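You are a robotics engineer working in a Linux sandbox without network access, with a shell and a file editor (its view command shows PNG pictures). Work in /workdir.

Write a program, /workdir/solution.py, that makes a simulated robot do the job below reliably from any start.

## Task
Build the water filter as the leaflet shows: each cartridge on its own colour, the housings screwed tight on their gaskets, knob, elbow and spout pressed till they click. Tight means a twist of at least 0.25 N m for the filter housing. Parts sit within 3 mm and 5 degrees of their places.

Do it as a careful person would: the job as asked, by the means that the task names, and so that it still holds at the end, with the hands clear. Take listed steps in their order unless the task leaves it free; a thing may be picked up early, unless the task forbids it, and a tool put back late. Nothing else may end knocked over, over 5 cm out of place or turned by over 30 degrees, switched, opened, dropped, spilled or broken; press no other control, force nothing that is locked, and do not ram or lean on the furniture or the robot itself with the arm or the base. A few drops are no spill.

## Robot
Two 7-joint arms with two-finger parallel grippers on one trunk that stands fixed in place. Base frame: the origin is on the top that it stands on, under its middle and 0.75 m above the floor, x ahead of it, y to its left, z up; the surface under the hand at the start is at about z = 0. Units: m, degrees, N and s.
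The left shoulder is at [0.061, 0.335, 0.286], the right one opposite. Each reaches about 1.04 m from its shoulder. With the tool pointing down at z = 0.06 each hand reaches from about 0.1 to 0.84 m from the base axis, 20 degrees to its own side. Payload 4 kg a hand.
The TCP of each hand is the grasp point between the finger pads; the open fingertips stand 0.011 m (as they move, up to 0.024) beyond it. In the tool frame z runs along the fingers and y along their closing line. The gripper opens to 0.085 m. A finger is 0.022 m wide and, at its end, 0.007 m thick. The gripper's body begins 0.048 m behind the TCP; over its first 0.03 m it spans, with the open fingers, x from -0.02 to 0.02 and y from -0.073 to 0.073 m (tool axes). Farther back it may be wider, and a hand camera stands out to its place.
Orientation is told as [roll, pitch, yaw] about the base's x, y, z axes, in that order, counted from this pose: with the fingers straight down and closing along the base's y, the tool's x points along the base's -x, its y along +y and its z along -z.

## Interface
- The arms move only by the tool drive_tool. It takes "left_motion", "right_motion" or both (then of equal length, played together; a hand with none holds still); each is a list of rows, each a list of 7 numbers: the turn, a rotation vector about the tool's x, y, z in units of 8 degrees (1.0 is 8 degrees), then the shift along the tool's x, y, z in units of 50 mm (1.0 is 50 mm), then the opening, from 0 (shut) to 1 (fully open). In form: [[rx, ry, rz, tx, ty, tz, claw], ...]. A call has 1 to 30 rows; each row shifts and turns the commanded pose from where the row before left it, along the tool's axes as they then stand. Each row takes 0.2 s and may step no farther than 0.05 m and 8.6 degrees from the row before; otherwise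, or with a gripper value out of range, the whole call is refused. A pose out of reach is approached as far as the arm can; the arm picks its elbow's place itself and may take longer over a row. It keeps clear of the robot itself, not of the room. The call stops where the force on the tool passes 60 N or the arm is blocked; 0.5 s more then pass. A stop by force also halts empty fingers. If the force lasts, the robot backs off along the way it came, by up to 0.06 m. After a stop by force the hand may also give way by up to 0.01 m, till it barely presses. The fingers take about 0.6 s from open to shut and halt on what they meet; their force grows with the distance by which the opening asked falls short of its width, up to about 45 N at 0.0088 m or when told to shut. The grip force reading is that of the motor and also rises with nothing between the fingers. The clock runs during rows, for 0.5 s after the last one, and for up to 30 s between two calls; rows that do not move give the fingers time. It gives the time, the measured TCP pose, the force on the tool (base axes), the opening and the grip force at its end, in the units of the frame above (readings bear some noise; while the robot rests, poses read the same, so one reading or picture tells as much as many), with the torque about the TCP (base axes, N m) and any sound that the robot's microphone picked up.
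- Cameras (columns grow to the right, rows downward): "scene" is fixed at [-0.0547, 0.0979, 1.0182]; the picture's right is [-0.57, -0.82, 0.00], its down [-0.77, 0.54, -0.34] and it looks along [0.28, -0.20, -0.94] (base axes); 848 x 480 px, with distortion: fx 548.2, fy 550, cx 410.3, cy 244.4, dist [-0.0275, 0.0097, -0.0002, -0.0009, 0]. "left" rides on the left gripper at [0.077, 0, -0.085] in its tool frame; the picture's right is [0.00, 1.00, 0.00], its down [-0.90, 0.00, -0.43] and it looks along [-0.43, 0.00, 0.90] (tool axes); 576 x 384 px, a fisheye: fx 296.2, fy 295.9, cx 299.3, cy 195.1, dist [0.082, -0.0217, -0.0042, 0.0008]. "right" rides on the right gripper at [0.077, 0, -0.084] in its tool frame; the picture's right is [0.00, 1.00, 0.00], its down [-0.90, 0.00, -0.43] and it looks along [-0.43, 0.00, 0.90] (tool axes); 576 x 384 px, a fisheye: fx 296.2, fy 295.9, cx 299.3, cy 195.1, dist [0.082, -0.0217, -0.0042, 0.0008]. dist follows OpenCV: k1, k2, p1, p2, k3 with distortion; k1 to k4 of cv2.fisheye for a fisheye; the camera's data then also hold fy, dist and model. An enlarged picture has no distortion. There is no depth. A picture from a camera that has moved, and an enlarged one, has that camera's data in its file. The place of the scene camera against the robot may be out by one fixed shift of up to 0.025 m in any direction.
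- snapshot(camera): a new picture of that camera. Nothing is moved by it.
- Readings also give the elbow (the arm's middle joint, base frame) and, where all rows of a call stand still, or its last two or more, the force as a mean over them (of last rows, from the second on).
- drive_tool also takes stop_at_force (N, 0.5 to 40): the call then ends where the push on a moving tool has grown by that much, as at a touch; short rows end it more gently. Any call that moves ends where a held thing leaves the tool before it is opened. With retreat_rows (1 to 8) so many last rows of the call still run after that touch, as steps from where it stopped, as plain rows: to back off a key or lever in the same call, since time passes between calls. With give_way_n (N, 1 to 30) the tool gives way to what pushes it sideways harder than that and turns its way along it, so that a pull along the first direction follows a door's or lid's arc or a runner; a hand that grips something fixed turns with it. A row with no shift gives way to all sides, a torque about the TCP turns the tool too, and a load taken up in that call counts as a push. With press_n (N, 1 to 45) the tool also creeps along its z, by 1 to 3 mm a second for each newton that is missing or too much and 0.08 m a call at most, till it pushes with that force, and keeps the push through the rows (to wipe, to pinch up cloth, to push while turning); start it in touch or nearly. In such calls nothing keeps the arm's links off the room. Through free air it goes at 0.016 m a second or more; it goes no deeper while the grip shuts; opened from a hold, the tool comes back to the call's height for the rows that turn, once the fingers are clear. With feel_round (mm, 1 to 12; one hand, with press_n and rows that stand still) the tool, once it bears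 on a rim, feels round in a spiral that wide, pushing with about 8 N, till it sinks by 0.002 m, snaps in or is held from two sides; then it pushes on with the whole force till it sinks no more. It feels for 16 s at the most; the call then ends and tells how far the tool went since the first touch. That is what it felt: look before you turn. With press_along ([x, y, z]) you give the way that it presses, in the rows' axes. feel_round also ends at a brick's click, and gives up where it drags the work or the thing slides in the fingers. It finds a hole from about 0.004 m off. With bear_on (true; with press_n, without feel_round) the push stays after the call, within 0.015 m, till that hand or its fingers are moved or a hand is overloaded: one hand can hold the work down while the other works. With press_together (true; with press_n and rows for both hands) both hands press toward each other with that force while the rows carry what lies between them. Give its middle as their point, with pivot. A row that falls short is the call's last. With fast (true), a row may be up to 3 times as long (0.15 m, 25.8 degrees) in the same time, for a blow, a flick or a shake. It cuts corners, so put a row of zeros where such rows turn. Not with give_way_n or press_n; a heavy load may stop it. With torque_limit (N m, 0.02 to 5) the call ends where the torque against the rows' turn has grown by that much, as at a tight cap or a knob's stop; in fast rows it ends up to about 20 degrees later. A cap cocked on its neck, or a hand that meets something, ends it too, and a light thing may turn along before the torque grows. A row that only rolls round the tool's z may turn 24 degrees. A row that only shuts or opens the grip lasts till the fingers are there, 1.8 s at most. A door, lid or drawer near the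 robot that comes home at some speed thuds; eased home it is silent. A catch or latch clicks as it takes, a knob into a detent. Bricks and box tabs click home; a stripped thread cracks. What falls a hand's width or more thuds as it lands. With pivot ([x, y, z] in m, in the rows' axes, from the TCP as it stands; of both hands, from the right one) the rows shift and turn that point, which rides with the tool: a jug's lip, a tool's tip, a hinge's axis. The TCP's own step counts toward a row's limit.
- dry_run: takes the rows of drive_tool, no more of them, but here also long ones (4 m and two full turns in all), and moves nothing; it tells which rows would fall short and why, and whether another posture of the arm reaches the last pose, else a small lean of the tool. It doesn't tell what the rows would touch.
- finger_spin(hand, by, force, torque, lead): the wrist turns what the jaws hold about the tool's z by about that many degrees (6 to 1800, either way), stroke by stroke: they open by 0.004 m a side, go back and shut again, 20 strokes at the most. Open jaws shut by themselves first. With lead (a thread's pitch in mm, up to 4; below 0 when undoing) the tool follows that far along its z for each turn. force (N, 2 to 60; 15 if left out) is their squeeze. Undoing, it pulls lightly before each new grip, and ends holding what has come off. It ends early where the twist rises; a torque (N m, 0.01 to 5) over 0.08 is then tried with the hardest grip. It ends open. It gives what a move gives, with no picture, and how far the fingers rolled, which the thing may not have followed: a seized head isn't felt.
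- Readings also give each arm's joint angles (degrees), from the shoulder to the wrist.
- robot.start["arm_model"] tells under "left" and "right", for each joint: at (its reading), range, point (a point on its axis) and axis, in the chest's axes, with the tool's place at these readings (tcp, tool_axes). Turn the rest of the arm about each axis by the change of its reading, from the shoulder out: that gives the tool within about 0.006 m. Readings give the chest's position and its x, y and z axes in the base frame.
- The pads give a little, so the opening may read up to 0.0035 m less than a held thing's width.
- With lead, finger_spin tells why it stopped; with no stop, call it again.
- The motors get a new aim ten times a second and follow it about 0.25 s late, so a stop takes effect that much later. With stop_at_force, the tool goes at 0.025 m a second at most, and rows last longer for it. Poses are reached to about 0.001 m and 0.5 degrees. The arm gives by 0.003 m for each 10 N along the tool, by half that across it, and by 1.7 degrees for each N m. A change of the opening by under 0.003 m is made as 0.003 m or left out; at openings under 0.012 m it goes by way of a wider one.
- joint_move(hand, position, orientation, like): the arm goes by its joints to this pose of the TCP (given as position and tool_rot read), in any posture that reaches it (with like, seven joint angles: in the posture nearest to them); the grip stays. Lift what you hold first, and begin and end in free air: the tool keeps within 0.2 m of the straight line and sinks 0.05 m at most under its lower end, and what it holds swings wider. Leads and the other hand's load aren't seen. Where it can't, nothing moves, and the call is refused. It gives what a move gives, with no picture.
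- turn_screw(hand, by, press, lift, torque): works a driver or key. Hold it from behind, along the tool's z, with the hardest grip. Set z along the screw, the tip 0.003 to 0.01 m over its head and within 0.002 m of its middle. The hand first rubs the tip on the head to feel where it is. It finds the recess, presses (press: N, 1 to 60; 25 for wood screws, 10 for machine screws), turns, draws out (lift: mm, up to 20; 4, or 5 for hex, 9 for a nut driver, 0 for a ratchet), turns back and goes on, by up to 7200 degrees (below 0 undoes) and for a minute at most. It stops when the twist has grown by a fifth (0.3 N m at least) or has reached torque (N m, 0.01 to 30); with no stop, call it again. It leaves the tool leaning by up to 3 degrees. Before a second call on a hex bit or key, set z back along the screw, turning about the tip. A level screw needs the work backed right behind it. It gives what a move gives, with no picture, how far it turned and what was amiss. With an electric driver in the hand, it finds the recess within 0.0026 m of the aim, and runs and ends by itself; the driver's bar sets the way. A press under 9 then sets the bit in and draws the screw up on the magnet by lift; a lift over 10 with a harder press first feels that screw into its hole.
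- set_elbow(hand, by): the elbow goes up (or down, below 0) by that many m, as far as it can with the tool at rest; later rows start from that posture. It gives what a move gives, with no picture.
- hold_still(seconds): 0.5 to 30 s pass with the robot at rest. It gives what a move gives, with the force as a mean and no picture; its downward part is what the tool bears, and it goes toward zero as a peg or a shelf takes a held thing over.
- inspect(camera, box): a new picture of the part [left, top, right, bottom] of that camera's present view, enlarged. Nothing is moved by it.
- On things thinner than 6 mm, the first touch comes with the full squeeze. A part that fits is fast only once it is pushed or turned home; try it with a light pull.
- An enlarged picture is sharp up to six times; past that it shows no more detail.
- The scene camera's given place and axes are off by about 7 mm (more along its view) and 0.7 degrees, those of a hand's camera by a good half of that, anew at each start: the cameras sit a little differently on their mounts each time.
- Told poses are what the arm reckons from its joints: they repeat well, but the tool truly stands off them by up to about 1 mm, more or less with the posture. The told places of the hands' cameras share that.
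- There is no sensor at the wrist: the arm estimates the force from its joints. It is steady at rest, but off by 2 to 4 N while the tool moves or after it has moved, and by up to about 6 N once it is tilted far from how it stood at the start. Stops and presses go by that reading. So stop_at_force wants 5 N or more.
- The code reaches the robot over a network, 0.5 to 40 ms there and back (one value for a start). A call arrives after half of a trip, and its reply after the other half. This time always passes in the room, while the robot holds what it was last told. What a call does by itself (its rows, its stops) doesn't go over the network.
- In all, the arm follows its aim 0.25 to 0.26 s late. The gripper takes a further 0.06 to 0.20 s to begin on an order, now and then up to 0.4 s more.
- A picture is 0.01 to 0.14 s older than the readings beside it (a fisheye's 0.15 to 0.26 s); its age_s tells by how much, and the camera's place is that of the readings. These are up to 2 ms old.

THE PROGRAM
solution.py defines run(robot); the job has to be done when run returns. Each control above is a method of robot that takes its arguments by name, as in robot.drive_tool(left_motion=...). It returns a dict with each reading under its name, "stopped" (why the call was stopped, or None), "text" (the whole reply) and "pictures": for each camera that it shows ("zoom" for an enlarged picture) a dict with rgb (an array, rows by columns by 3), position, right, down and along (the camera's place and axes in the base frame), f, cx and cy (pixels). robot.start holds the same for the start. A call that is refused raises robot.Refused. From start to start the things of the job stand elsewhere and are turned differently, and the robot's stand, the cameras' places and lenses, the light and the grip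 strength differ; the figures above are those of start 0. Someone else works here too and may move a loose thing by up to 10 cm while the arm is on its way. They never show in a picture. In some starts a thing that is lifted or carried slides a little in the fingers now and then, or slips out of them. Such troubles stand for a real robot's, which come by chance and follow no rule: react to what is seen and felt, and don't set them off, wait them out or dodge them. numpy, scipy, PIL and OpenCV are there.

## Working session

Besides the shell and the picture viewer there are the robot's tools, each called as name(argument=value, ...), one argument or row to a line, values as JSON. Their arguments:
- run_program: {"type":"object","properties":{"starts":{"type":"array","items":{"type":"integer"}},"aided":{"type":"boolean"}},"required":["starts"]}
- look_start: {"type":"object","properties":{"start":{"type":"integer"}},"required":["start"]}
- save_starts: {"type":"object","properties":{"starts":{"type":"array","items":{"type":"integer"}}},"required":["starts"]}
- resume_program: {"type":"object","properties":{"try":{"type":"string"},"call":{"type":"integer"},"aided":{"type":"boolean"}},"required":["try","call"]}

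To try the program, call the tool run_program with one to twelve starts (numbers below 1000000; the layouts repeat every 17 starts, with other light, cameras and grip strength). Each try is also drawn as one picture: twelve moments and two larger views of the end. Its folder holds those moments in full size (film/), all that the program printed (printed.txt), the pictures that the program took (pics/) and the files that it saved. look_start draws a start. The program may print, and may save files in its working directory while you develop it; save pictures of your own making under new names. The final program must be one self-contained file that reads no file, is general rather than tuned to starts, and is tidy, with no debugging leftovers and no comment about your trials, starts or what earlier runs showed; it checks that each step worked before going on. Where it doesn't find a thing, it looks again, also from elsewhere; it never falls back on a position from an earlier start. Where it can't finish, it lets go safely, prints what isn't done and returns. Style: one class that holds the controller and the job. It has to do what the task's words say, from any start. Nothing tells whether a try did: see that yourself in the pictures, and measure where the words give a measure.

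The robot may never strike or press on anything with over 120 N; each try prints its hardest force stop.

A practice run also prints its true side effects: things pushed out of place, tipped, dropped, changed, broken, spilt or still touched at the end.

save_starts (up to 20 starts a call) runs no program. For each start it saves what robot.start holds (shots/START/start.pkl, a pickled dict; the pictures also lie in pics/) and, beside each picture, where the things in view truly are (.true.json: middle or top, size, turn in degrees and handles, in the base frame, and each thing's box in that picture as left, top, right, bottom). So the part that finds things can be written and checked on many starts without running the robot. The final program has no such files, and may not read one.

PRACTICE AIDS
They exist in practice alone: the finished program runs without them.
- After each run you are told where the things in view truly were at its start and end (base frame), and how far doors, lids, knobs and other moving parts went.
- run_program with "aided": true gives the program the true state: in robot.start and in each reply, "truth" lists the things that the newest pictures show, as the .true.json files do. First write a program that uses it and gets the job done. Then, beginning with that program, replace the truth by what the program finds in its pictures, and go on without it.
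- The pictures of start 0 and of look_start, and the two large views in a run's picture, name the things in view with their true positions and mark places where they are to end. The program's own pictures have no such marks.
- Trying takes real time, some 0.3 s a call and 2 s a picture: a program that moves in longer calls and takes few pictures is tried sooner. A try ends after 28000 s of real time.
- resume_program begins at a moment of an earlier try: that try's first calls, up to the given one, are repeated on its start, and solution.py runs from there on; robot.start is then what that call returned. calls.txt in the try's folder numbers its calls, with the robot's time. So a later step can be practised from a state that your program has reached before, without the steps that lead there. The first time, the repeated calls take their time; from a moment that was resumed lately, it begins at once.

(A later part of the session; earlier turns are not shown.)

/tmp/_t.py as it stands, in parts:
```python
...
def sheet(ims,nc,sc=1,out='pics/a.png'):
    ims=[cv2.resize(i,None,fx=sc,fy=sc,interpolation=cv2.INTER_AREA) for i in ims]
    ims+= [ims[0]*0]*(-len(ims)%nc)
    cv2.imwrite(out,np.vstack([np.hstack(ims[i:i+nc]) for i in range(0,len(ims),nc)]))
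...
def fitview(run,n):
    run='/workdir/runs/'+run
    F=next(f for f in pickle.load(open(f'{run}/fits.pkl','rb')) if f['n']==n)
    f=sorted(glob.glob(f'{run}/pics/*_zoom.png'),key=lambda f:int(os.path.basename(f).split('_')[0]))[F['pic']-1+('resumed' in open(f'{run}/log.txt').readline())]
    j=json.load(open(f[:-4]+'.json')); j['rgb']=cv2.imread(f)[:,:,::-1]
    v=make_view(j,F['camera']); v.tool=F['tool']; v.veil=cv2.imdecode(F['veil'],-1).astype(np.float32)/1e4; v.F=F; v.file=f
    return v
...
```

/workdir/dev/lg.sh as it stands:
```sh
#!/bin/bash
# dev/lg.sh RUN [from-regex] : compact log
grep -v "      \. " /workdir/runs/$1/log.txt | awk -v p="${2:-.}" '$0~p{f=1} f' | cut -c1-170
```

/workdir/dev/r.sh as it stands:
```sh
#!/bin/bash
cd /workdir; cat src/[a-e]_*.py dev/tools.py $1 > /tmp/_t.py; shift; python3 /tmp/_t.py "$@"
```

run_program(
  starts=[97,98,99,100,101,102,103,104,105,106,107,108],
)

```text
start 97: the program ran to its end; ended at 2071 s after 886 calls; force stops 0; side effects: none; picture: runs/040_start97/film.png
truly, at the start (base frame, m): water filter base middle [0.357, -0.203, 0.028], turned 10.0 degrees; housing gasket middle [0.34, 0.093, 0.014], turned 1.0 degrees; sediment cartridge middle [0.238, 0.174, 0.047], turned 1.0 degrees; housing gasket middle [0.338, 0.177, 0.014], turned 1.0 degrees; carbon cartridge middle [0.236, 0.258, 0.047], turned 1.0 degrees; housing gasket middle [0.336, 0.261, 0.014], turned 1.0 degrees; mineral cartridge middle [0.24, 0.091, 0.047], turned 1.0 degrees; filter housing middle [0.253, -0.369, 0.054], turned 180.0 degrees; filter housing middle [0.15, -0.476, 0.028], turned 62.0 degrees; filter housing middle [0.314, -0.502, 0.032], turned 16.0 degrees; swivel spout middle [0.355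, -0.536, 0.073], turned -180.0 degrees; inlet elbow middle [0.355, -0.439, 0.023], turned 180.0 degrees; tap knob middle [0.355, -0.365, 0.015], turned 180.0 degrees; filter cartridge tray middle [0.296, 0.176, 0.006], turned 1.0 degrees; filter housing tray middle [0.305, -0.455, 0.011], turned 180.0 degrees; water filter leaflet middle [0.633, -0.178, 0.133], turned -89.0 degrees
truly, at the end (base frame, m): water filter base middle [0.357, -0.205, 0.028], turned 10.0 degrees; housing gasket middle [0.361, -0.232, 0.032], turned 48.0 degrees; sediment cartridge middle [0.275, -0.247, 0.073], turned -133.0 degrees; housing gasket middle [0.275, -0.248, 0.032], turned -56.0 degrees; carbon cartridge middle [0.363, -0.232, 0.073], turned -54.0 degrees; housing gasket middle [0.449, -0.218, 0.031], turned 18.0 degrees; mineral cartridge middle [0.449, -0.218, 0.073], turned -59.0 degrees; filter housing middle [0.362, -0.232, 0.083], turned 168.0 degrees; filter housing middle [0.449, -0.217, 0.083], turned -111.0 degrees; filter housing middle [0.283, -0.173, 0.059], turned 1.0 degrees; swivel spout middle [0.455, -0.122, 0.1], turned 8.0 degrees; inlet elbow middle [0.24, -0.174, 0.049], turned 10.0 degrees; tap knob middle [0.394, -0.156, 0.053], turned 168.0 degrees
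truly, parts that move: spray bottle trigger turns from 0 (shut) to 20 (open) degrees: -0 at the start, -0 to -0 on the way, -0 at the end
gasket: it slipped out of the fingers
gasket: it slipped out of the fingers
housing: it slipped out of the fingers
housing: not found: housing
FAILED 
housing: the housing isn't where it was
housing: the housing isn't where it was
housing: it slipped out of the fingers

start 98: the program ran to its end; ended at 1312 s after 680 calls; force stops 0; side effects: none; picture: runs/040_start98/film.png
truly, at the start (base frame, m): water filter base middle [0.411, -0.138, 0.028], turned -84.0 degrees; housing gasket middle [0.347, 0.071, 0.014], turned 0.0 degrees; sediment cartridge middle [0.247, 0.155, 0.047], turned 0.0 degrees; housing gasket middle [0.347, 0.155, 0.014], turned 0.0 degrees; carbon cartridge middle [0.247, 0.239, 0.047], turned 0.0 degrees; housing gasket middle [0.347, 0.239, 0.014], turned 0.0 degrees; mineral cartridge middle [0.247, 0.071, 0.047], turned 0.0 degrees; filter housing middle [0.253, -0.369, 0.054], turned 180.0 degrees; filter housing middle [0.253, -0.455, 0.054], turned 180.0 degrees; filter housing middle [0.237, -0.612, 0.028], turned -3.0 degrees; swivel spout middle [0.355, -0.536, 0.073], turned -180.0 degrees; inlet elbow middle [0.355, -0.439, 0.023], turned 180.0 degrees; tap knob middle [0.355, -0.365, 0.015], turned 180.0 degrees; water filter leaflet middle [0.621, -0.168, 0.133], turned -91.0 degrees; spray bottle trigger middle [0.5, -0.799, 0.097], turned to -0.0 degrees (shut 0.0, open 20.0); filter housing tray middle [0.305, -0.455, 0.011], turned 180.0 degrees
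truly, at the end (base frame, m): water filter base middle [0.411, -0.138, 0.028], turned -84.0 degrees; housing gasket middle [0.382, -0.141, 0.032], turned -2.0 degrees; sediment cartridge middle [0.258, 0.167, 0.047], turned 1.0 degrees; housing gasket middle [0.391, -0.228, 0.032], turned -33.0 degrees; carbon cartridge middle [0.257, 0.252, 0.047], turned 1.0 degrees; housing gasket middle [0.333, 0.239, 0.01], turned 94.0 degrees; mineral cartridge middle [0.374, -0.052, 0.073], turned -19.0 degrees; filter housing middle [0.253, -0.369, 0.054], turned 180.0 degrees; filter housing middle [0.253, -0.455, 0.054], turned 180.0 degrees; filter housing middle [0.237, -0.612, 0.028], turned -3.0 degrees; swivel spout middle [0.355, -0.536, 0.073], turned -180.0 degrees; inlet elbow middle [0.45, -0.023, 0.049], turned -84.0 degrees; tap knob middle [0.457, -0.177, 0.053], turned -78.0 degrees; filter cartridge tray middle [0.316, 0.168, 0.006], turned 1.0 degrees; water filter leaflet middle [0.621, -0.168, 0.133], turned -91.0 degrees; filter housing tray middle [0.305, -0.455, 0.011], turned 180.0 degrees
truly, parts that move: spray bottle trigger turns from 0 (shut) to 20 (open) degrees: -0 at the start, -0 to -0 on the way, -0 at the end
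gasket: it slipped out of the fingers
gasket: it slipped out of the fingers
gasket: it slipped out of the fingers
gasket: it slipped out of the fingers
gasket: the right hand falls short
gasket: the right hand falls short
gasket: it slipped out of the fingers
gasket: the fingers missed it
gasket: the gasket doesn't show in the hand
gasket: the gasket doesn't show in the hand
gasket: the gasket doesn't show in the hand
gasket: it slipped out of the fingers
gasket: the right hand met something
gasket: the fingers missed it
FAILED 
crashed

start 99: the program ran to its end; ended at 1476 s after 698 calls; force stops 0; side effects: none; picture: runs/040_start99/film.png
truly, at the start (base frame, m): water filter base middle [0.29, -0.211, 0.028], turned 33.0 degrees; housing gasket middle [0.295, 0.04, 0.014], turned -1.0 degrees; sediment cartridge middle [0.196, 0.126, 0.047], turned -1.0 degrees; housing gasket middle [0.296, 0.124, 0.014], turned -1.0 degrees; carbon cartridge middle [0.197, 0.21, 0.047], turned -1.0 degrees; housing gasket middle [0.297, 0.208, 0.014], turned -1.0 degrees; mineral cartridge middle [0.195, 0.042, 0.047], turned -1.0 degrees; filter housing middle [0.209, -0.407, 0.054], turned -180.0 degrees; filter housing middle [0.091, -0.544, 0.028], turned 17.0 degrees; filter housing middle [0.251, -0.588, 0.032], turned -67.0 degrees; swivel spout middle [0.311, -0.573, 0.073], turned -180.0 degrees; inlet elbow middle [0.311, -0.476, 0.023], turned -180.0 degrees; tap knob middle [0.311, -0.402, 0.015], turned -180.0 degrees; water filter leaflet middle [0.574, -0.179, 0.133], turned -89.0 degrees; filter housing tray middle [0.261, -0.492, 0.011], turned -180.0 degrees; spray bottle trigger middle [0.45, -0.849, 0.097], turned to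 -0.0 degrees (shut 0.0, open 20.0)
truly, at the end (base frame, m): water filter base middle [0.289, -0.21, 0.028], turned 33.0 degrees; housing gasket middle [0.23, -0.28, 0.032], turned -50.0 degrees; sediment cartridge middle [0.23, -0.282, 0.073], turned 2.0 degrees; housing gasket middle [0.303, -0.234, 0.032], turned -73.0 degrees; carbon cartridge middle [0.304, -0.234, 0.073], turned 5.0 degrees; housing gasket middle [0.379, -0.187, 0.032], turned 27.0 degrees; mineral cartridge middle [0.378, -0.186, 0.073], turned -78.0 degrees; filter housing middle [0.304, -0.234, 0.083], turned -146.0 degrees; filter housing middle [0.23, -0.281, 0.083], turned 50.0 degrees; filter housing middle [0.378, -0.186, 0.083], turned 141.0 degrees; swivel spout middle [0.347, -0.096, 0.1], turned 32.0 degrees; inlet elbow middle [0.169, -0.227, 0.049], turned 32.0 degrees; tap knob middle [0.303, -0.151, 0.053], turned -95.0 degrees
truly, parts that move: spray bottle trigger turns from 0 (shut) to 20 (open) degrees: -0 at the start, -0 to -0 on the way, -0 at the end
knob: it slipped out of the fingers
gasket: it slipped out of the fingers
housing: it slipped out of the fingers
housing: the housing isn't where it was
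housing: it slipped out of the fingers

start 100: the program ran to its end; ended at 2050 s after 1006 calls; force stops 0; side effects: none; picture: runs/040_start100/film.png
truly, at the start (base frame, m): water filter base middle [0.268, -0.196, 0.028], turned 115.0 degrees; housing gasket middle [0.238, 0.046, 0.014], turned -1.0 degrees; sediment cartridge middle [0.138, 0.131, 0.047], turned -1.0 degrees; housing gasket middle [0.238, 0.13, 0.014], turned -1.0 degrees; carbon cartridge middle [0.139, 0.215, 0.047], turned -1.0 degrees; housing gasket middle [0.239, 0.214, 0.014], turned -1.0 degrees; mineral cartridge middle [0.138, 0.047, 0.047], turned -1.0 degrees; filter housing middle [0.153, -0.419, 0.054], turned 180.0 degrees; filter housing middle [0.14, -0.52, 0.032], turned -92.0 degrees; filter housing middle [0.111, -0.681, 0.028], turned -82.0 degrees; swivel spout middle [0.255, -0.586, 0.073], turned -180.0 degrees; inlet elbow middle [0.255, -0.489, 0.023], turned 180.0 degrees; tap knob middle [0.255, -0.415, 0.015], turned 180.0 degrees; water filter leaflet middle [0.532, -0.139, 0.133], turned -88.0 degrees; filter housing tray middle [0.205, -0.505, 0.011], turned 180.0 degrees
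truly, at the end (base frame, m): water filter base middle [0.266, -0.198, 0.028], turned 116.0 degrees; housing gasket middle [0.253, -0.106, 0.031], turned -1.0 degrees; sediment cartridge middle [0.33, -0.264, 0.073], turned -32.0 degrees; housing gasket middle [0.33, -0.265, 0.031], turned 68.0 degrees; carbon cartridge middle [0.291, -0.185, 0.073], turned 111.0 degrees; housing gasket middle [0.292, -0.184, 0.031], turned 83.0 degrees; mineral cartridge middle [0.252, -0.106, 0.073], turned 21.0 degrees; filter housing middle [0.291, -0.185, 0.083], turned 172.0 degrees; filter housing middle [0.252, -0.106, 0.083], turned 4.0 degrees; filter housing middle [0.33, -0.264, 0.083], turned -59.0 degrees; swivel spout middle [0.159, -0.127, 0.1], turned 116.0 degrees; inlet elbow middle [0.269, -0.319, 0.049], turned 116.0 degrees; tap knob middle [0.209, -0.177, 0.053], turned -124.0 degrees; blind slat middle [0.68, 0.8, 0.356], turned to -5.0 degrees (shut -5.0, open 75.0); blind slat middle [0.68, 0.8, 0.335], turned to -5.0 degrees (shut -5.0, open 75.0); filter housing tray middle [0.204, -0.504, 0.011], turned -180.0 degrees
truly, parts that move: blind slat turns from -5 (shut) to 75 (open) degrees: -5 at the start, -5 to -5 on the way, -5 at the end; blind slat turns from -5 (shut) to 75 (open) degrees: -5 at the start, -5 to -5 on the way, -5 at the end; blind slat turns from -5 (shut) to 75 (open) degrees: -5 at the start, -5 to -5 on the way, -5 at the end
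gasket: it slipped out of the fingers
gasket: the gasket doesn't sit right
gasket: the gasket doesn't sit right
gasket: the gasket doesn't sit right
gasket: the left hand met something
gasket: the left hand falls short
gasket: the gasket doesn't show in the hand
gasket: the gasket doesn't show in the hand
gasket: the gasket doesn't show in the hand
gasket: the left hand falls short
gasket: the left hand falls short
gasket: the gasket doesn't show in the hand
gasket: the gasket doesn't show in the hand
gasket: the gasket doesn't show in the hand
gasket: the left hand falls short
gasket: the left hand met something
FAILED the gasket couldn't be fitted
gasket: it slipped out of the fingers
gasket: it slipped out of the fingers
cartridge: it slipped out of the fingers
housing: it slipped out of the fingers

start 101: the program ran to its end; ended at 1341 s after 651 calls; force stops 0; side effects: none; picture: runs/040_start101/film.png
truly, at the start (base frame, m): water filter base middle [0.333, -0.104, 0.028], turned 171.0 degrees; housing gasket middle [0.336, 0.07, 0.014], turned 1.0 degrees; sediment cartridge middle [0.234, 0.152, 0.047], turned 1.0 degrees; housing gasket middle [0.334, 0.154, 0.014], turned 1.0 degrees; carbon cartridge middle [0.232, 0.236, 0.047], turned 1.0 degrees; housing gasket middle [0.332, 0.238, 0.014], turned 1.0 degrees; mineral cartridge middle [0.236, 0.068, 0.047], turned 1.0 degrees; filter housing middle [0.253, -0.369, 0.054], turned 180.0 degrees; filter housing middle [0.135, -0.449, 0.028], turned -123.0 degrees; filter housing middle [0.269, -0.473, 0.032], turned -85.0 degrees; swivel spout middle [0.355, -0.536, 0.073], turned -180.0 degrees; inlet elbow middle [0.355, -0.439, 0.023], turned 180.0 degrees;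 tap knob middle [0.355, -0.365, 0.015], turned 180.0 degrees; water filter leaflet middle [0.607, -0.167, 0.133], turned -87.0 degrees; filter housing tray middle [0.305, -0.455, 0.011], turned 180.0 degrees; filter cartridge tray middle [0.292, 0.153, 0.006], turned 1.0 degrees
truly, at the end (base frame, m): water filter base middle [0.331, -0.105, 0.028], turned 171.0 degrees; housing gasket middle [0.334, -0.077, 0.031], turned 46.0 degrees; sediment cartridge middle [0.423, -0.091, 0.073], turned -24.0 degrees; housing gasket middle [0.423, -0.092, 0.031], turned 14.0 degrees; carbon cartridge middle [0.335, -0.076, 0.073], turned -47.0 degrees; housing gasket middle [0.248, -0.064, 0.031], turned -63.0 degrees; mineral cartridge middle [0.249, -0.063, 0.073], turned -40.0 degrees; filter housing middle [0.335, -0.077, 0.083], turned -162.0 degrees; filter housing middle [0.249, -0.063, 0.083], turned -177.0 degrees; filter housing middle [0.422, -0.091, 0.083], turned -138.0 degrees; swivel spout middle [0.212, -0.151, 0.1], turned 170.0 degrees; inlet elbow middle [0.431, -0.172, 0.049], turned 170.0 degrees; tap knob middle [0.281, -0.139, 0.053], turned 120.0 degrees
truly, parts that move: spray bottle trigger turns from 0 (shut) to 20 (open) degrees: -0 at the start, -0 to -0 on the way, -0 at the end
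gasket: it slipped out of the fingers
cartridge: it slipped out of the fingers
housing: it slipped out of the fingers
housing: it slipped out of the fingers

start 102: the program ran to its end; ended at 1421 s after 658 calls; force stops 0; side effects: none; picture: runs/040_start102/film.png
truly, at the start (base frame, m): water filter base middle [0.334, -0.084, 0.028], turned 14.0 degrees; housing gasket middle [0.342, 0.175, 0.014], turned 1.0 degrees; sediment cartridge middle [0.24, 0.257, 0.047], turned 1.0 degrees; housing gasket middle [0.34, 0.259, 0.014], turned 1.0 degrees; carbon cartridge middle [0.238, 0.341, 0.047], turned 1.0 degrees; housing gasket middle [0.338, 0.343, 0.014], turned 1.0 degrees; mineral cartridge middle [0.242, 0.173, 0.047], turned 1.0 degrees; filter housing middle [0.253, -0.269, 0.054], turned 180.0 degrees; filter housing middle [0.253, -0.355, 0.054], turned 180.0 degrees; filter housing middle [0.289, -0.439, 0.032], turned -166.0 degrees; swivel spout middle [0.355, -0.436, 0.073], turned -180.0 degrees; inlet elbow middle [0.355, -0.339, 0.023], turned 180.0 degrees; tap knob middle [0.355, -0.265, 0.015], turned 180.0 degrees; water filter leaflet middle [0.608, -0.053, 0.133], turned -87.0 degrees; filter housing tray middle [0.305, -0.355, 0.011], turned 180.0 degrees; spray bottle trigger middle [0.5, -0.699, 0.097], turned to -0.0 degrees (shut 0.0, open 20.0)
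truly, at the end (base frame, m): water filter base middle [0.331, -0.08, 0.028], turned 13.0 degrees; housing gasket middle [0.339, -0.108, 0.031], turned -118.0 degrees; sediment cartridge middle [0.252, -0.128, 0.073], turned 69.0 degrees; housing gasket middle [0.251, -0.128, 0.031], turned -130.0 degrees; carbon cartridge middle [0.338, -0.108, 0.073], turned 4.0 degrees; housing gasket middle [0.423, -0.087, 0.031], turned -130.0 degrees; mineral cartridge middle [0.423, -0.087, 0.073], turned -45.0 degrees; filter housing middle [0.338, -0.107, 0.083], turned -96.0 degrees; filter housing middle [0.252, -0.127, 0.083], turned -110.0 degrees; filter housing middle [0.423, -0.087, 0.083], turned 17.0 degrees; swivel spout middle [0.424, 0.009, 0.1], turned 13.0 degrees; inlet elbow middle [0.213, -0.056, 0.049], turned 13.0 degrees; tap knob middle [0.364, -0.029, 0.053], turned -176.0 degrees
truly, parts that move: spray bottle trigger turns from 0 (shut) to 20 (open) degrees: -0 at the start, -0 to -0 on the way, -0 at the end
gasket: it slipped out of the fingers
housing: it slipped out of the fingers
housing: the housing doesn't sit right
housing: the left hand falls short

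start 103: the program ran to its end; ended at 2213 s after 831 calls; force stops 0; side effects: none; picture: runs/040_start103/film.png
truly, at the start (base frame, m): water filter base middle [0.297, -0.208, 0.028], turned -160.0 degrees; housing gasket middle [0.287, 0.037, 0.014], turned -1.0 degrees; sediment cartridge middle [0.188, 0.122, 0.047], turned -1.0 degrees; housing gasket middle [0.288, 0.121, 0.014], turned -1.0 degrees; carbon cartridge middle [0.189, 0.206, 0.047], turned -1.0 degrees; housing gasket middle [0.289, 0.205, 0.014], turned -1.0 degrees; mineral cartridge middle [0.187, 0.038, 0.047], turned -1.0 degrees; filter housing middle [0.203, -0.419, 0.054], turned 180.0 degrees; filter housing middle [0.091, -0.475, 0.028], turned 105.0 degrees; filter housing middle [0.225, -0.504, 0.032], turned -120.0 degrees; swivel spout middle [0.305, -0.586, 0.073], turned -180.0 degrees; inlet elbow middle [0.305, -0.489, 0.023], turned 180.0 degrees; tap knob middle [0.305, -0.415, 0.015], turned 180.0 degrees; filter housing tray middle [0.255, -0.505, 0.011], turned 180.0 degrees; water filter leaflet middle [0.576, -0.211, 0.133], turned -88.0 degrees; filter cartridge tray middle [0.246, 0.121, 0.006], turned -1.0 degrees
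truly, at the end (base frame, m): water filter base middle [0.296, -0.207, 0.028], turned -160.0 degrees; housing gasket middle [0.203, -0.21, 0.032], turned -5.0 degrees; sediment cartridge middle [0.375, 0.07, 0.023], turned 84.0 degrees; housing gasket middle [0.286, -0.181, 0.031], turned -12.0 degrees; carbon cartridge middle [0.286, -0.181, 0.073], turned 8.0 degrees; housing gasket middle [0.369, -0.152, 0.032], turned -5.0 degrees; mineral cartridge middle [0.204, -0.211, 0.073], turned 47.0 degrees; filter housing middle [0.287, -0.181, 0.083], turned -96.0 degrees; filter housing middle [0.443, -0.029, 0.05], turned -153.0 degrees; filter housing middle [0.232, -0.499, 0.032], turned 33.0 degrees; swivel spout middle [0.305, -0.586, 0.073], turned -180.0 degrees; inlet elbow middle [0.417, -0.218, 0.049], turned -160.0 degrees; tap knob middle [0.269, -0.262, 0.053], turned -167.0 degrees
truly, parts that move: spray bottle trigger turns from 0 (shut) to 20 (open) degrees: -0 at the start, -0 to -0 on the way, -0 at the end
gasket: it slipped out of the fingers
gasket: it slipped out of the fingers
cartridge: it slipped out of the fingers
FAILED 
housing: it slipped out of the fingers
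housing: it slipped out of the fingers
housing: not found: housing
FAILED 
crashed

start 104: the program ran to its end; ended at 1550 s after 718 calls; force stops 0; side effects: none; picture: runs/040_start104/film.png
truly, at the start (base frame, m): water filter base middle [0.29, -0.193, 0.028], turned -99.0 degrees; housing gasket middle [0.297, 0.021, 0.014], turned 0.0 degrees; sediment cartridge middle [0.197, 0.105, 0.047], turned 0.0 degrees; housing gasket middle [0.297, 0.105, 0.014], turned 0.0 degrees; carbon cartridge middle [0.197, 0.189, 0.047], turned 0.0 degrees; housing gasket middle [0.297, 0.189, 0.014], turned 0.0 degrees; mineral cartridge middle [0.197, 0.021, 0.047], turned 0.0 degrees; filter housing middle [0.203, -0.419, 0.054], turned 180.0 degrees; filter housing middle [0.094, -0.554, 0.028], turned -148.0 degrees; filter housing middle [0.227, -0.595, 0.032], turned -142.0 degrees; swivel spout middle [0.305, -0.586, 0.073], turned -180.0 degrees; inlet elbow middle [0.305, -0.489, 0.023], turned 180.0 degrees; tap knob middle [0.305, -0.415, 0.015], turned 180.0 degrees; water filter leaflet middle [0.527, -0.113, 0.133], turned -100.0 degrees; spray bottle trigger middle [0.45, -0.848, 0.097], turned to -0.0 degrees (shut 0.0, open 20.0); filter housing tray middle [0.255, -0.505, 0.011], turned 180.0 degrees
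truly, at the end (base frame, m): water filter base middle [0.289, -0.192, 0.028], turned -100.0 degrees; housing gasket middle [0.263, -0.187, 0.031], turned 18.0 degrees; sediment cartridge middle [0.276, -0.101, 0.073], turned -57.0 degrees; housing gasket middle [0.247, -0.273, 0.031], turned -109.0 degrees; carbon cartridge middle [0.263, -0.187, 0.073], turned 10.0 degrees; housing gasket middle [0.277, -0.101, 0.031], turned 22.0 degrees; mineral cartridge middle [0.248, -0.274, 0.073], turned -25.0 degrees; filter housing middle [0.262, -0.187, 0.083], turned -94.0 degrees; filter housing middle [0.277, -0.101, 0.083], turned 107.0 degrees; filter housing middle [0.247, -0.274, 0.083], turned -5.0 degrees; swivel spout middle [0.335, -0.312, 0.1], turned -101.0 degrees; inlet elbow middle [0.358, -0.092, 0.049], turned -100.0 degrees; tap knob middle [0.324, -0.242, 0.053], turned 157.0 degrees
truly, parts that move: spray bottle trigger turns from 0 (shut) to 20 (open) degrees: -0 at the start, -0 to -0 on the way, -0 at the end
knob: it slipped out of the fingers
gasket: it slipped out of the fingers
gasket: it slipped out of the fingers
cartridge: it slipped out of the fingers
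housing: the housing doesn't sit right

start 105: the program ran to its end; ended at 1381 s after 697 calls; force stops 0; side effects: none; picture: runs/040_start105/film.png
truly, at the start (base frame, m): water filter base middle [0.369, -0.139, 0.028], turned -36.0 degrees; housing gasket middle [0.347, 0.071, 0.014], turned 0.0 degrees; sediment cartridge middle [0.247, 0.155, 0.047], turned 0.0 degrees; housing gasket middle [0.347, 0.155, 0.014], turned 0.0 degrees; carbon cartridge middle [0.247, 0.239, 0.047], turned 0.0 degrees; housing gasket middle [0.347, 0.239, 0.014], turned 0.0 degrees; mineral cartridge middle [0.247, 0.071, 0.047], turned 0.0 degrees; filter housing middle [0.253, -0.369, 0.054], turned 180.0 degrees; filter housing middle [0.161, -0.473, 0.028], turned 92.0 degrees; filter housing middle [0.253, -0.541, 0.054], turned 180.0 degrees; swivel spout middle [0.355, -0.536, 0.073], turned -180.0 degrees; inlet elbow middle [0.355, -0.439, 0.023], turned 180.0 degrees; tap knob middle [0.355, -0.365, 0.015], turned 180.0 degrees; water filter leaflet middle [0.632, -0.132, 0.133], turned -90.0 degrees; filter housing tray middle [0.305, -0.455, 0.011], turned 180.0 degrees; spray bottle trigger middle [0.5, -0.799, 0.097], turned to -0.0 degrees (shut 0.0, open 20.0)
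truly, at the end (base frame, m): water filter base middle [0.365, -0.141, 0.028], turned -37.0 degrees; housing gasket middle [0.347, -0.163, 0.031], turned 76.0 degrees; sediment cartridge middle [0.279, -0.111, 0.073], turned -22.0 degrees; housing gasket middle [0.42, -0.217, 0.031], turned -28.0 degrees; carbon cartridge middle [0.349, -0.163, 0.073], turned -76.0 degrees; housing gasket middle [0.279, -0.111, 0.031], turned -82.0 degrees; mineral cartridge middle [0.419, -0.216, 0.073], turned -80.0 degrees; filter housing middle [0.278, -0.11, 0.083], turned -87.0 degrees; filter housing middle [0.419, -0.216, 0.083], turned 151.0 degrees; filter housing middle [0.349, -0.163, 0.083], turned -134.0 degrees; swivel spout middle [0.492, -0.155, 0.1], turned -37.0 degrees; inlet elbow middle [0.308, -0.034, 0.049], turned -40.0 degrees; tap knob middle [0.426, -0.134, 0.053], turned 152.0 degrees
truly, parts that move: spray bottle trigger turns from 0 (shut) to 20 (open) degrees: -0 at the start, -0 to -0 on the way, -0 at the end
gasket: it slipped out of the fingers
gasket: it slipped out of the fingers

start 106: the program ran to its end; ended at 2772 s after 1238 calls; force stops 0; side effects: none; picture: runs/040_start106/film.png
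truly, at the start (base frame, m): water filter base middle [0.338, -0.201, 0.028], turned 49.0 degrees; housing gasket middle [0.347, 0.021, 0.014], turned 0.0 degrees; sediment cartridge middle [0.247, 0.105, 0.047], turned 0.0 degrees; housing gasket middle [0.347, 0.105, 0.014], turned 0.0 degrees; carbon cartridge middle [0.247, 0.189, 0.047], turned 0.0 degrees; housing gasket middle [0.347, 0.189, 0.014], turned 0.0 degrees; mineral cartridge middle [0.247, 0.021, 0.047], turned 0.0 degrees; filter housing middle [0.253, -0.419, 0.054], turned 180.0 degrees; filter housing middle [0.16, -0.517, 0.028], turned -106.0 degrees; filter housing middle [0.286, -0.6, 0.032], turned -70.0 degrees; swivel spout middle [0.355, -0.586, 0.073], turned -180.0 degrees; inlet elbow middle [0.355, -0.489, 0.023], turned 180.0 degrees; tap knob middle [0.355, -0.415, 0.015], turned 180.0 degrees; spray bottle trigger middle [0.5, -0.849, 0.097], turned to -0.0 degrees (shut 0.0, open 20.0); filter housing tray middle [0.305, -0.505, 0.011], turned 180.0 degrees; water filter leaflet middle [0.614, -0.178, 0.133], turned -86.0 degrees
truly, at the end (base frame, m): water filter base middle [0.337, -0.201, 0.028], turned 49.0 degrees; housing gasket middle [0.302, -0.286, 0.031], turned -90.0 degrees; sediment cartridge middle [0.301, -0.286, 0.073], turned -60.0 degrees; housing gasket middle [0.358, -0.22, 0.031], turned -64.0 degrees; carbon cartridge middle [0.359, -0.219, 0.073], turned -31.0 degrees; housing gasket middle [0.416, -0.152, 0.031], turned 30.0 degrees; mineral cartridge middle [0.416, -0.152, 0.073], turned 2.0 degrees; filter housing middle [0.359, -0.219, 0.083], turned -116.0 degrees; filter housing middle [0.302, -0.286, 0.083], turned 125.0 degrees; filter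 housing middle [0.416, -0.152, 0.083], turned 138.0 degrees; swivel spout middle [0.36, -0.075, 0.1], turned 49.0 degrees; inlet elbow middle [0.228, -0.252, 0.049], turned 50.0 degrees; tap knob middle [0.309, -0.358, 0.013], turned 138.0 degrees
truly, parts that move: spray bottle trigger turns from 0 (shut) to 20 (open) degrees: -0 at the start, -0 to -0 on the way, -0 at the end
knob: it slipped out of the fingers
FAILED 
gasket: the gasket doesn't show in the hand
gasket: the gasket doesn't show in the hand
gasket: the gasket doesn't show in the hand
gasket: the gasket doesn't show in the hand
gasket: the gasket doesn't show in the hand
gasket: the gasket doesn't show in the hand
gasket: it slipped out of the fingers
gasket: it slipped out of the fingers
cartridge: it slipped out of the fingers
cartridge: it slipped out of the fingers
housing: the housing isn't where it was
housing: it slipped out of the fingers

start 107: the program ran to its end; ended at 1957 s after 777 calls; force stops 0; side effects: none; picture: runs/040_start107/film.png
truly, at the start (base frame, m): water filter base middle [0.357, -0.124, 0.028], turned 24.0 degrees; housing gasket middle [0.347, 0.071, 0.014], turned 0.0 degrees; sediment cartridge middle [0.247, 0.155, 0.047], turned 0.0 degrees; housing gasket middle [0.347, 0.155, 0.014], turned 0.0 degrees; carbon cartridge middle [0.247, 0.239, 0.047], turned 0.0 degrees; housing gasket middle [0.347, 0.239, 0.014], turned 0.0 degrees; mineral cartridge middle [0.247, 0.071, 0.047], turned 0.0 degrees; filter housing middle [0.253, -0.365, 0.054], turned -176.0 degrees; filter housing middle [0.259, -0.451, 0.054], turned -176.0 degrees; filter housing middle [0.173, -0.589, 0.028], turned 129.0 degrees; swivel spout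 middle [0.366, -0.525, 0.073], turned -176.0 degrees; inlet elbow middle [0.359, -0.428, 0.023], turned -176.0 degrees; tap knob middle [0.354, -0.354, 0.015], turned -176.0 degrees; water filter leaflet middle [0.636, -0.131, 0.133], turned -90.0 degrees; spray bottle trigger middle [0.5, -0.799, 0.097], turned to -0.0 degrees (shut 0.0, open 20.0); filter housing tray middle [0.311, -0.448, 0.011], turned -176.0 degrees
truly, at the end (base frame, m): water filter base middle [0.356, -0.123, 0.028], turned 25.0 degrees; housing gasket middle [0.367, -0.148, 0.032], turned 80.0 degrees; sediment cartridge middle [0.287, -0.184, 0.073], turned -72.0 degrees; housing gasket middle [0.287, -0.185, 0.031], turned -27.0 degrees; carbon cartridge middle [0.178, 0.244, 0.024], turned 121.0 degrees; housing gasket middle [0.448, -0.113, 0.031], turned -40.0 degrees; mineral cartridge middle [0.448, -0.111, 0.073], turned -75.0 degrees; filter housing middle [0.288, -0.185, 0.083], turned -139.0 degrees; filter housing middle [0.368, -0.148, 0.083], turned -65.0 degrees; filter housing middle [0.448, -0.111, 0.083], turned 94.0 degrees; swivel spout middle [0.429, -0.018, 0.1], turned 24.0 degrees; inlet elbow middle [0.235, -0.122, 0.049], turned 24.0 degrees; tap knob middle [0.379, -0.066, 0.053], turned 172.0 degrees
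truly, parts that move: spray bottle trigger turns from 0 (shut) to 20 (open) degrees: -0 at the start, -0 to -0 on the way, -0 at the end
gasket: it slipped out of the fingers
cartridge: it slipped out of the fingers
cartridge: not found: cartridge
FAILED

start 108: the program ran to its end; ended at 1654 s after 771 calls; force stops 0; side effects: none; picture: runs/040_start108/film.png
truly, at the start (base frame, m): water filter base middle [0.355, -0.184, 0.028], turned -90.0 degrees; housing gasket middle [0.284, 0.023, 0.014], turned -4.0 degrees; sediment cartridge middle [0.19, 0.114, 0.047], turned -4.0 degrees; housing gasket middle [0.29, 0.107, 0.014], turned -4.0 degrees; carbon cartridge middle [0.196, 0.197, 0.047], turned -4.0 degrees; housing gasket middle [0.296, 0.19, 0.014], turned -4.0 degrees; mineral cartridge middle [0.185, 0.03, 0.047], turned -4.0 degrees; filter housing middle [0.203, -0.419, 0.054], turned 180.0 degrees; filter housing middle [0.068, -0.448, 0.028], turned 164.0 degrees; filter housing middle [0.247, -0.55, 0.032], turned 132.0 degrees; swivel spout middle [0.305, -0.586, 0.073], turned 180.0 degrees; inlet elbow middle [0.305, -0.489, 0.023], turned 180.0 degrees; tap knob middle [0.305, -0.415, 0.015], turned 180.0 degrees; filter cartridge tray middle [0.248, 0.11, 0.006], turned -4.0 degrees; spray bottle trigger middle [0.45, -0.849, 0.097], turned to -0.0 degrees (shut 0.0, open 20.0); water filter leaflet middle [0.559, -0.231, 0.133], turned -95.0 degrees
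truly, at the end (base frame, m): water filter base middle [0.35, -0.184, 0.028], turned -89.0 degrees; housing gasket middle [0.321, -0.097, 0.032], turned -127.0 degrees; sediment cartridge middle [0.32, -0.097, 0.073], turned -9.0 degrees; housing gasket middle [0.323, -0.271, 0.031], turned -108.0 degrees; carbon cartridge middle [0.321, -0.185, 0.073], turned -52.0 degrees; housing gasket middle [0.323, -0.184, 0.031], turned 68.0 degrees; mineral cartridge middle [0.323, -0.273, 0.073], turned 15.0 degrees; filter housing middle [0.322, -0.185, 0.083], turned -87.0 degrees; filter housing middle [0.323, -0.273, 0.083], turned 129.0 degrees; filter housing middle [0.321, -0.097, 0.083], turned 12.0 degrees; swivel spout middle [0.416, -0.292, 0.1], turned -85.0 degrees; inlet elbow middle [0.399, -0.074, 0.049], turned -90.0 degrees; tap knob middle [0.393, -0.228, 0.053], turned -54.0 degrees
truly, parts that move: spray bottle trigger turns from 0 (shut) to 20 (open) degrees: -0 at the start, -0 to -0 on the way, -0 at the end
elbow: the right hand met something
elbow: the right hand met something
housing: the housing isn't where it was
housing: the right hand met something
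housing: the housing isn't where it was
housing: it slipped out of the fingers
housing: the housing doesn't sit right
```

```bash
cd /workdir; for s in 97 98 99 100 101 102 103 104 105 106 107 108; do echo "== $s"; grep -E "DROP|FAILED|END|Error" runs/040_start$s/log.txt | cut -c1-110; done; tail -15 runs/040_start98/log.txt | cut -c1-200;  tail -8 runs/040_start103/log.txt | cut -c1-200
```

```text
== 97
 280.3 ** DROP gasket [0.3365 0.1766 0.1167]
 439.5 ** DROP gasket [0.3359 0.2602 0.0709]
 872.5 ** DROP housing [ 0.2881 -0.2338  0.2632]
1549.1 !! FAILED 
1755.7 ** DROP housing [ 0.4443 -0.6203  0.0878]
2070.7 END cpu 501
== 98
 326.1 ** DROP gasket [0.3501 0.1592 0.0972]
 468.7 ** DROP gasket [ 0.3929 -0.0952  0.0995]
1268.4 !! FAILED 
ValueError: min() iterable argument is empty
1312.3 END cpu 327
== 99
 209.8 ** DROP knob [ 0.3115 -0.4017  0.0737]
 812.2 ** DROP housing [ 0.0904 -0.5449  0.0873]
1159.8 ** DROP housing [ 0.2523 -0.5928  0.208 ]
1476.1 END cpu 172
== 100
 244.1 ** DROP gasket [0.2378 0.1294 0.0975]
 887.6 !! FAILED the gasket couldn't be fitted
 921.8 ** DROP gasket [0.2384 0.2142 0.0709]
1030.7 ** DROP gasket [ 0.2587 -0.0687  0.0985]
1129.2 ** DROP cartridge [0.139  0.1307 0.1268]
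1335.2 ** DROP housing [ 0.1508 -0.4186  0.1134]
2050.0 END cpu 225
== 101
 350.0 ** DROP gasket [0.3302 0.2385 0.0711]
 524.4 ** DROP cartridge [ 0.2499 -0.0634  0.1213]
 581.5 ** DROP housing [ 0.2511 -0.3686  0.1985]
 847.8 ** DROP housing [ 0.4273 -0.1819  0.2175]
1340.8 END cpu 151
== 102
 313.3 ** DROP gasket [0.3552 0.1445 0.099 ]
 635.7 ** DROP housing [ 0.3099 -0.1906  0.2019]
1420.6 END cpu 156
== 103
 265.5 ** DROP gasket [0.2861 0.0377 0.0975]
 380.0 ** DROP gasket [0.313  0.0287 0.1005]
 509.6 ** DROP cartridge [0.2835 0.0432 0.1284]
1189.0 !! FAILED 
1321.0 ** DROP housing [ 0.2862 -0.1812  0.1846]
1608.9 ** DROP housing [ 0.3699 -0.1521  0.184 ]
2207.4 !! FAILED 
ValueError: min() iterable argument is empty
2212.5 END cpu 920
== 104
 215.4 ** DROP knob [ 0.3045 -0.4144  0.1172]
 445.8 ** DROP gasket [0.2978 0.0216 0.071 ]
 555.4 ** DROP gasket [0.2953 0.1881 0.1171]
 673.4 ** DROP cartridge [ 0.2747 -0.0641  0.1698]
1550.4 END cpu 222
== 105
 287.7 ** DROP gasket [0.3462 0.1553 0.0982]
1381.0 END cpu 146
== 106
 214.3 ** DROP knob [ 0.3745 -0.337   0.0968]
 904.5 !! FAILED 
1145.0 ** DROP gasket [ 0.3595 -0.0002  0.1196]
1311.6 ** DROP gasket [0.3802 0.1386 0.0999]
1441.9 ** DROP cartridge [0.2436 0.1781 0.127 ]
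1702.2 ** DROP cartridge [0.2458 0.0116 0.1274]
2441.3 ** DROP housing [ 0.436  -0.3345  0.2075]
2772.2 END cpu 669
== 107
 278.6 ** DROP gasket [0.3462 0.1562 0.1187]
 488.3 ** DROP cartridge [0.247  0.2381 0.1461]
1171.5 !! FAILED 
1957.1 END cpu 547
== 108
1322.6 ** DROP housing [ 0.5158 -0.6285  0.0884]
1654.2 END cpu 195
    if self.attempt(kind, seat, troubled):
       ~~~~~~~~~~~~^^^^^^^^^^^^^^^^^^^^^^
  File "solution.py", line 1772, in g
    r = f(self, *a, **k)
  File "solution.py", line 1772, in g
    r = f(self, *a, **k)
  File "solution.py", line 1657, in attempt
    plan = self.choose(self.candidates(kind, seat), goal)
  File "solution.py", line 1772, in g
    r = f(self, *a, **k)
  File "solution.py", line 1041, in choose
    plan = min((self.plan(thing, goal) for thing in things), key=lambda plan: plan.cost)
ValueError: min() iterable argument is empty

1312.3 END cpu 327
    plan = self.choose(self.candidates(kind, seat), goal)
  File "solution.py", line 1772, in g
    r = f(self, *a, **k)
  File "solution.py", line 1041, in choose
    plan = min((self.plan(thing, goal) for thing in things), key=lambda plan: plan.cost)
ValueError: min() iterable argument is empty

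2212.5 END cpu 920
```

```bash
cd /workdir && dev/lg.sh 040_start107 "DROP cartridge" | sed -n 1,22p | cut -c1-130; echo; dev/lg.sh 040_start103 "DROP cartridge" | sed -n 1,34p| cut -c1-130; echo;  dev/lg.sh 040_start106 "DROP knob" | sed -n 1,40p| cut -c1-130; echo; dev/lg.sh 040_start97 "DROP housing" | sed -n 1,26p| cut -c1-130
```

```text
 488.3 ** DROP cartridge [0.247  0.2381 0.1461]
 489.6    forget cartridge [0.2471 0.2384 0.1464]
 489.6 !! cartridge: it slipped out of the fingers
 489.6   find_base
 506.2    follow base #59 0.69 True d (0.6 -0.9 0.0|0.0 -0.0 -0.1)
 511.2    follow tray #60 0.63 True d (-0.3 0.3 -0.0|0.0 -0.0 -0.0)
 518.6    follow tray #61 0.60 True d (0.1 -0.5 0.0|-0.0 0.0 -0.0)
 540.6    follow tray #62 0.61 True d (-0.0 -1.1 0.0|-0.0 0.0 -0.0)
 585.4    follow tray #63 0.66 True d (0.3 -0.5 0.1|0.0 0.0 0.0)
 608.1    follow tray #64 0.64 True d (-0.4 -0.5 0.0|0.0 -0.0 -0.0)
 654.5    follow tray #65 0.64 True d (-0.2 1.9 0.1|-0.0 0.0 0.1)
 663.0    follow tray #66 0.64 True d (0.0 -0.7 -0.0|-0.0 0.0 -0.1)
 695.0    follow tray #67 0.66 True d (0.5 0.2 -0.1|0.0 -0.0 -0.0)
 729.3    follow tray #68 0.65 True d (0.2 1.2 0.0|0.0 0.0 -0.1)
 740.9    follow tray #69 0.66 True d (-0.1 -0.7 -0.1|0.0 -0.0 0.1)
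 752.9    follow tray #70 0.65 True d (-0.1 -0.5 -0.0|-0.0 -0.0 -0.1)
 798.8    follow tray #71 0.61 True d (-0.5 0.2 -0.1|-0.0 -0.0 0.1)
 806.5    follow tray #72 0.64 True d (-0.4 -0.5 -0.0|-0.0 -0.0 -0.0)
 839.0    follow tray #73 0.62 True d (0.3 -0.2 0.0|-0.0 0.0 -0.0)
 851.8   found cartridge [ 0.5632 -0.2408  0.0452] lean 90 0.48 [ 0.1785 -0.37    1.4734] pic 81
 870.0    forget cartridge [ 0.5632 -0.2408  0.0452]
 870.0    locate #76 0.29 False [ 0.5632 -0.2408  0.0452] lean 90 d (0.0 0.0 0.0|0.0 -0.0 -0.0)

 509.6 ** DROP cartridge [0.2835 0.0432 0.1284]
 510.9    forget cartridge [0.2836 0.0434 0.1293]
 510.9 !! cartridge: it slipped out of the fingers
 510.9   find_base
 527.0    follow base #66 0.70 True d (-0.1 0.4 0.1|-0.0 -0.0 -0.0)
 531.7    follow tray #67 0.65 True d (-1.9 0.1 0.0|-0.0 0.0 -0.3)
 539.5    follow tray #68 0.63 True d (-0.0 0.7 0.2|0.0 -0.0 -0.0)
 539.5    forget cartridge [0.1814 0.0446 0.0463]
 550.0    follow tray #69 0.58 True d (-0.0 0.1 0.1|0.0 0.0 0.0)
 608.7    follow tray #70 0.62 True d (2.8 0.5 0.1|-0.0 -0.0 -0.0)
 608.7    forget housing [ 0.2249 -0.5046  0.0313]
 608.7   found housing [ 0.232  -0.4998  0.0316] lean 90 0.32  pic 67
 624.0    locate #73 0.48 True [ 0.2316 -0.4995  0.032 ] lean 90 d (-0.3 0.2 0.4|0.2 0.1 0.4)
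 636.3    forget spout [ 0.3093 -0.5407  0.0722]
 636.3   found spout [ 0.3052 -0.5857  0.0719] lean 2 0.40  pic 70
 670.1    locate #76 0.00 True [ 0.305  -0.5857  0.0723] lean 3 d (-0.2 -0.0 0.3|0.3 0.2 -0.5)
 676.0    follow tray #77 0.65 True d (-3.3 -0.9 -0.0|-0.0 0.0 0.1)
 703.3    forget housing [ 0.2316 -0.4995  0.032 ]
 731.2    follow tray #78 0.62 True d (0.6 -0.1 -0.0|-0.0 0.0 0.0)
 731.2   found cartridge [0.1802 0.0458 0.0524] lean 0 0.55 [-0.5003 -0.7325  1.3304] pic 76
 748.5    locate #81 0.30 True [0.177  0.0458 0.0464] lean 0 d (-3.1 -0.0 -5.9|0.1 0.0 0.0)
 755.6    follow tray #82 0.62 True d (-0.1 -0.0 0.0|0.0 0.0 0.0)
 770.5    follow tray #83 0.64 True d (-0.0 0.2 0.0|0.0 0.0 -0.1)
 787.3    follow tray #84 0.66 True d (3.4 0.1 -0.1|-0.0 0.0 0.1)
 858.6    follow tray #85 0.66 True d (-0.2 0.8 0.2|-0.0 0.0 0.1)
 858.6   found housing [ 0.2341 -0.4976  0.0404] lean 89 0.32  pic 84
 876.2    locate #88 0.44 True [ 0.2316 -0.4997  0.0318] lean 90 d (-2.5 -2.1 -8.5|1.3 -0.7 -1.6)
 892.3    follow tray #89 0.61 True d (3.6 -0.1 0.1|-0.0 -0.0 -0.1)
 892.3    forget housing [ 0.2316 -0.4997  0.0318]
 911.3    follow tray #90 0.65 True d (-3.9 -0.3 -0.1|-0.0 0.0 0.1)
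 932.8    follow tray #91 0.68 True d (4.5 0.8 -0.1|-0.0 -0.0 0.0)
 983.2    follow tray #92 0.67 True d (-4.5 -0.1 0.1|-0.0 0.0 -0.1)
 983.2   found cartridge [ 0.4789 -0.0459  0.0449] lean 90 0.45 [ 0.1876 -0.281   1.4721] pic 91
1001.2    forget cartridge [ 0.4789 -0.0459  0.0449]

 214.3 ** DROP knob [ 0.3745 -0.337   0.0968]
 215.6    forget knob [ 0.3745 -0.3371  0.0967]
 215.6 !! knob: it slipped out of the fingers
 215.6   find_base
 226.9    follow base #13 0.69 True d (0.9 -1.1 0.1|0.0 -0.0 -0.1)
 244.8    follow tray #14 0.62 True d (-0.5 -0.2 0.1|-0.0 0.0 -0.1)
 244.8    forget housing [ 0.2858 -0.6007  0.0315]
 244.8   found housing [ 0.2841 -0.609   0.0317] lean 89 0.33  pic 24
 258.3    locate #17 0.35 True [ 0.2842 -0.6083  0.0314] lean 90 d (0.1 0.8 -0.3|0.1 0.4 0.3)
 266.8    follow tray #18 0.66 True d (0.8 0.2 -0.0|-0.0 0.0 -0.0)
 293.3    follow tray #19 0.59 True d (-1.1 -0.1 -0.1|-0.0 0.0 0.1)
 307.4    follow tray #20 0.65 True d (-0.3 2.5 0.3|0.0 -0.0 0.1)
 342.1    follow tray #21 0.66 True d (3.4 0.3 0.1|-0.0 -0.0 -0.1)
 351.5    follow tray #22 0.65 True d (-0.1 0.8 0.0|-0.0 -0.0 0.0)
 377.4   found knob [ 0.3076 -0.3575  0.0268] lean 0 0.51  pic 36
 389.5    locate #25 0.62 True [ 0.3057 -0.3586  0.0137] lean 97 d (-1.9 -1.1 -13.1|-45.9 87.0 24.6)
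 405.1    bare spots [[0.46, -0.33, 0.0], [0.47, -0.52, 0.0], [0.48, -0.62, 0.0], [0.5, 0.19, 0.0], [0.43, 0.3, 0.0]]
 405.1   plan knob left cost inf tilt 44 w 0.026 [ 0.3057 -0.3586  0.0137] lean 97 
 405.1   drag
 426.3    forget knob [ 0.3407 -0.3586  0.0137]
 426.3   find_base
 437.0    follow base #26 0.70 True d (0.0 0.3 0.1|0.0 -0.0 -0.0)
 449.2    follow tray #27 0.70 True d (0.9 -10.3 0.1|-0.0 0.0 -0.1)
 454.9    follow tray #28 0.63 True d (-0.4 10.5 -0.0|-0.0 -0.0 -0.0)
 454.9   found knob [ 0.2209 -0.3908  0.0135] lean 0 0.08  pic 44
 466.1    forget knob [ 0.2209 -0.3908  0.0135]
 466.1    locate #31 0.38 False [ 0.2209 -0.3908  0.0135] lean 0 d (0.0 0.0 0.0|0.0 0.0 0.0)
 470.8    follow tray #32 0.64 True d (0.3 -0.2 -0.0|-0.0 0.0 0.0)
 470.8   found knob [ 0.2209 -0.3908  0.0135] lean 0 0.00  pic 47
 482.6    forget knob [ 0.2209 -0.3908  0.0135]
 482.6    locate #35 0.29 False [ 0.2209 -0.3908  0.0135] lean 0 d (0.0 0.0 0.0|0.0 0.0 0.0)
 504.5    follow tray #36 0.59 True d (-0.6 0.1 -0.1|-0.0 0.0 0.0)
 527.8    follow tray #37 0.67 True d (-3.3 -1.5 0.1|-0.0 -0.0 0.1)
 553.6    follow tray #38 0.62 True d (-0.1 1.1 0.1|0.0 0.0 -0.0)
 562.2    follow tray #39 0.63 True d (0.1 -0.2 0.1|0.0 0.0 -0.1)
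 587.6    follow tray #40 0.62 True d (0.9 0.5 0.1|-0.0 0.0 -0.0)
 587.6   found knob [ 0.3068 -0.3581  0.0269] lean 0 0.46  pic 58
 600.1    locate #43 0.62 True [ 0.3065 -0.3587  0.0131] lean 89 d (-0.3 -0.6 -13.8|-34.5 84.0 35.2)
 615.6    bare spots [[0.46, -0.33, 0.0], [0.47, -0.52, 0.0], [0.48, -0.62, 0.0], [0.5, 0.19, 0.0], [0.43, 0.3, 0.0]]
 615.6   plan knob left cost inf tilt 34 w 0.026 [ 0.3065 -0.3587  0.0131] lean 88 

 872.5 ** DROP housing [ 0.2881 -0.2338  0.2632]
 873.9    forget housing [ 0.2881 -0.2339  0.2631]
 873.9 !! housing: it slipped out of the fingers
 873.9   find_base
 878.9    follow base #97 0.63 True d (1.0 0.2 -0.1|-0.0 -0.0 0.1)
 908.7    follow tray #98 0.64 True d (-1.0 -0.3 0.2|0.0 0.0 0.0)
 926.9    follow tray #99 0.60 True d (-0.9 -2.3 -0.1|0.0 0.0 0.0)
 953.5    follow tray #100 0.63 True d (0.6 -0.0 0.1|-0.0 -0.0 0.0)
 995.6    follow tray #101 0.61 True d (0.3 0.9 -0.0|-0.0 0.0 -0.1)
1066.4    follow tray #102 0.68 True d (-0.1 1.0 0.1|0.0 0.0 0.1)
1100.4    follow tray #103 0.64 True d (0.4 -1.0 0.0|-0.0 0.0 0.0)
1111.7    follow tray #104 0.63 True d (-0.3 0.4 -0.0|-0.0 0.0 -0.1)
1130.4    follow tray #105 0.63 True d (0.5 -0.2 -0.1|-0.0 0.0 0.0)
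1166.9    follow tray #106 0.63 True d (-0.4 0.1 -0.1|0.0 -0.0 0.0)
1248.2    follow tray #107 0.66 True d (-0.1 -0.4 -0.0|0.0 0.0 -0.1)
1283.3    follow tray #108 0.67 True d (-0.2 -0.6 0.0|0.0 -0.0 0.1)
1292.9    follow tray #109 0.68 True d (-0.3 0.5 0.0|0.0 -0.0 -0.0)
1345.5    follow tray #110 0.65 True d (0.1 -0.4 -0.0|-0.0 -0.0 0.0)
1382.0 !! housing: not found: housing
1382.0   find_base
1395.4    follow base #111 0.63 True d (-0.2 -0.0 -0.1|-0.0 -0.0 -0.0)
1422.2    follow tray #112 0.67 True d (0.5 0.6 0.0|0.0 0.0 -0.0)
1439.6    follow tray #113 0.65 True d (-0.4 0.1 -0.0|0.0 0.0 0.0)
1465.5    follow tray #114 0.66 True d (-0.3 -0.6 0.0|-0.0 0.0 0.0)
1507.0    follow tray #115 0.63 True d (0.6 0.3 -0.0|-0.0 -0.0 -0.1)
1549.1 !! FAILED 
```

```bash
cd /workdir && cat > /tmp/a1.py <<'P'
ims=[]
for r,n in (('107',60),('107',61),('103',67),('103',68),('106',25),('97',97)):
    v=fitview('040_start'+r,n); im=v.rgb[:,:,::-1].astype(np.uint8).copy(); ims.append(im)
sheet(ims,3,.85)
P
dev/r.sh /tmp/a1.py
```

```text
(no output)
```

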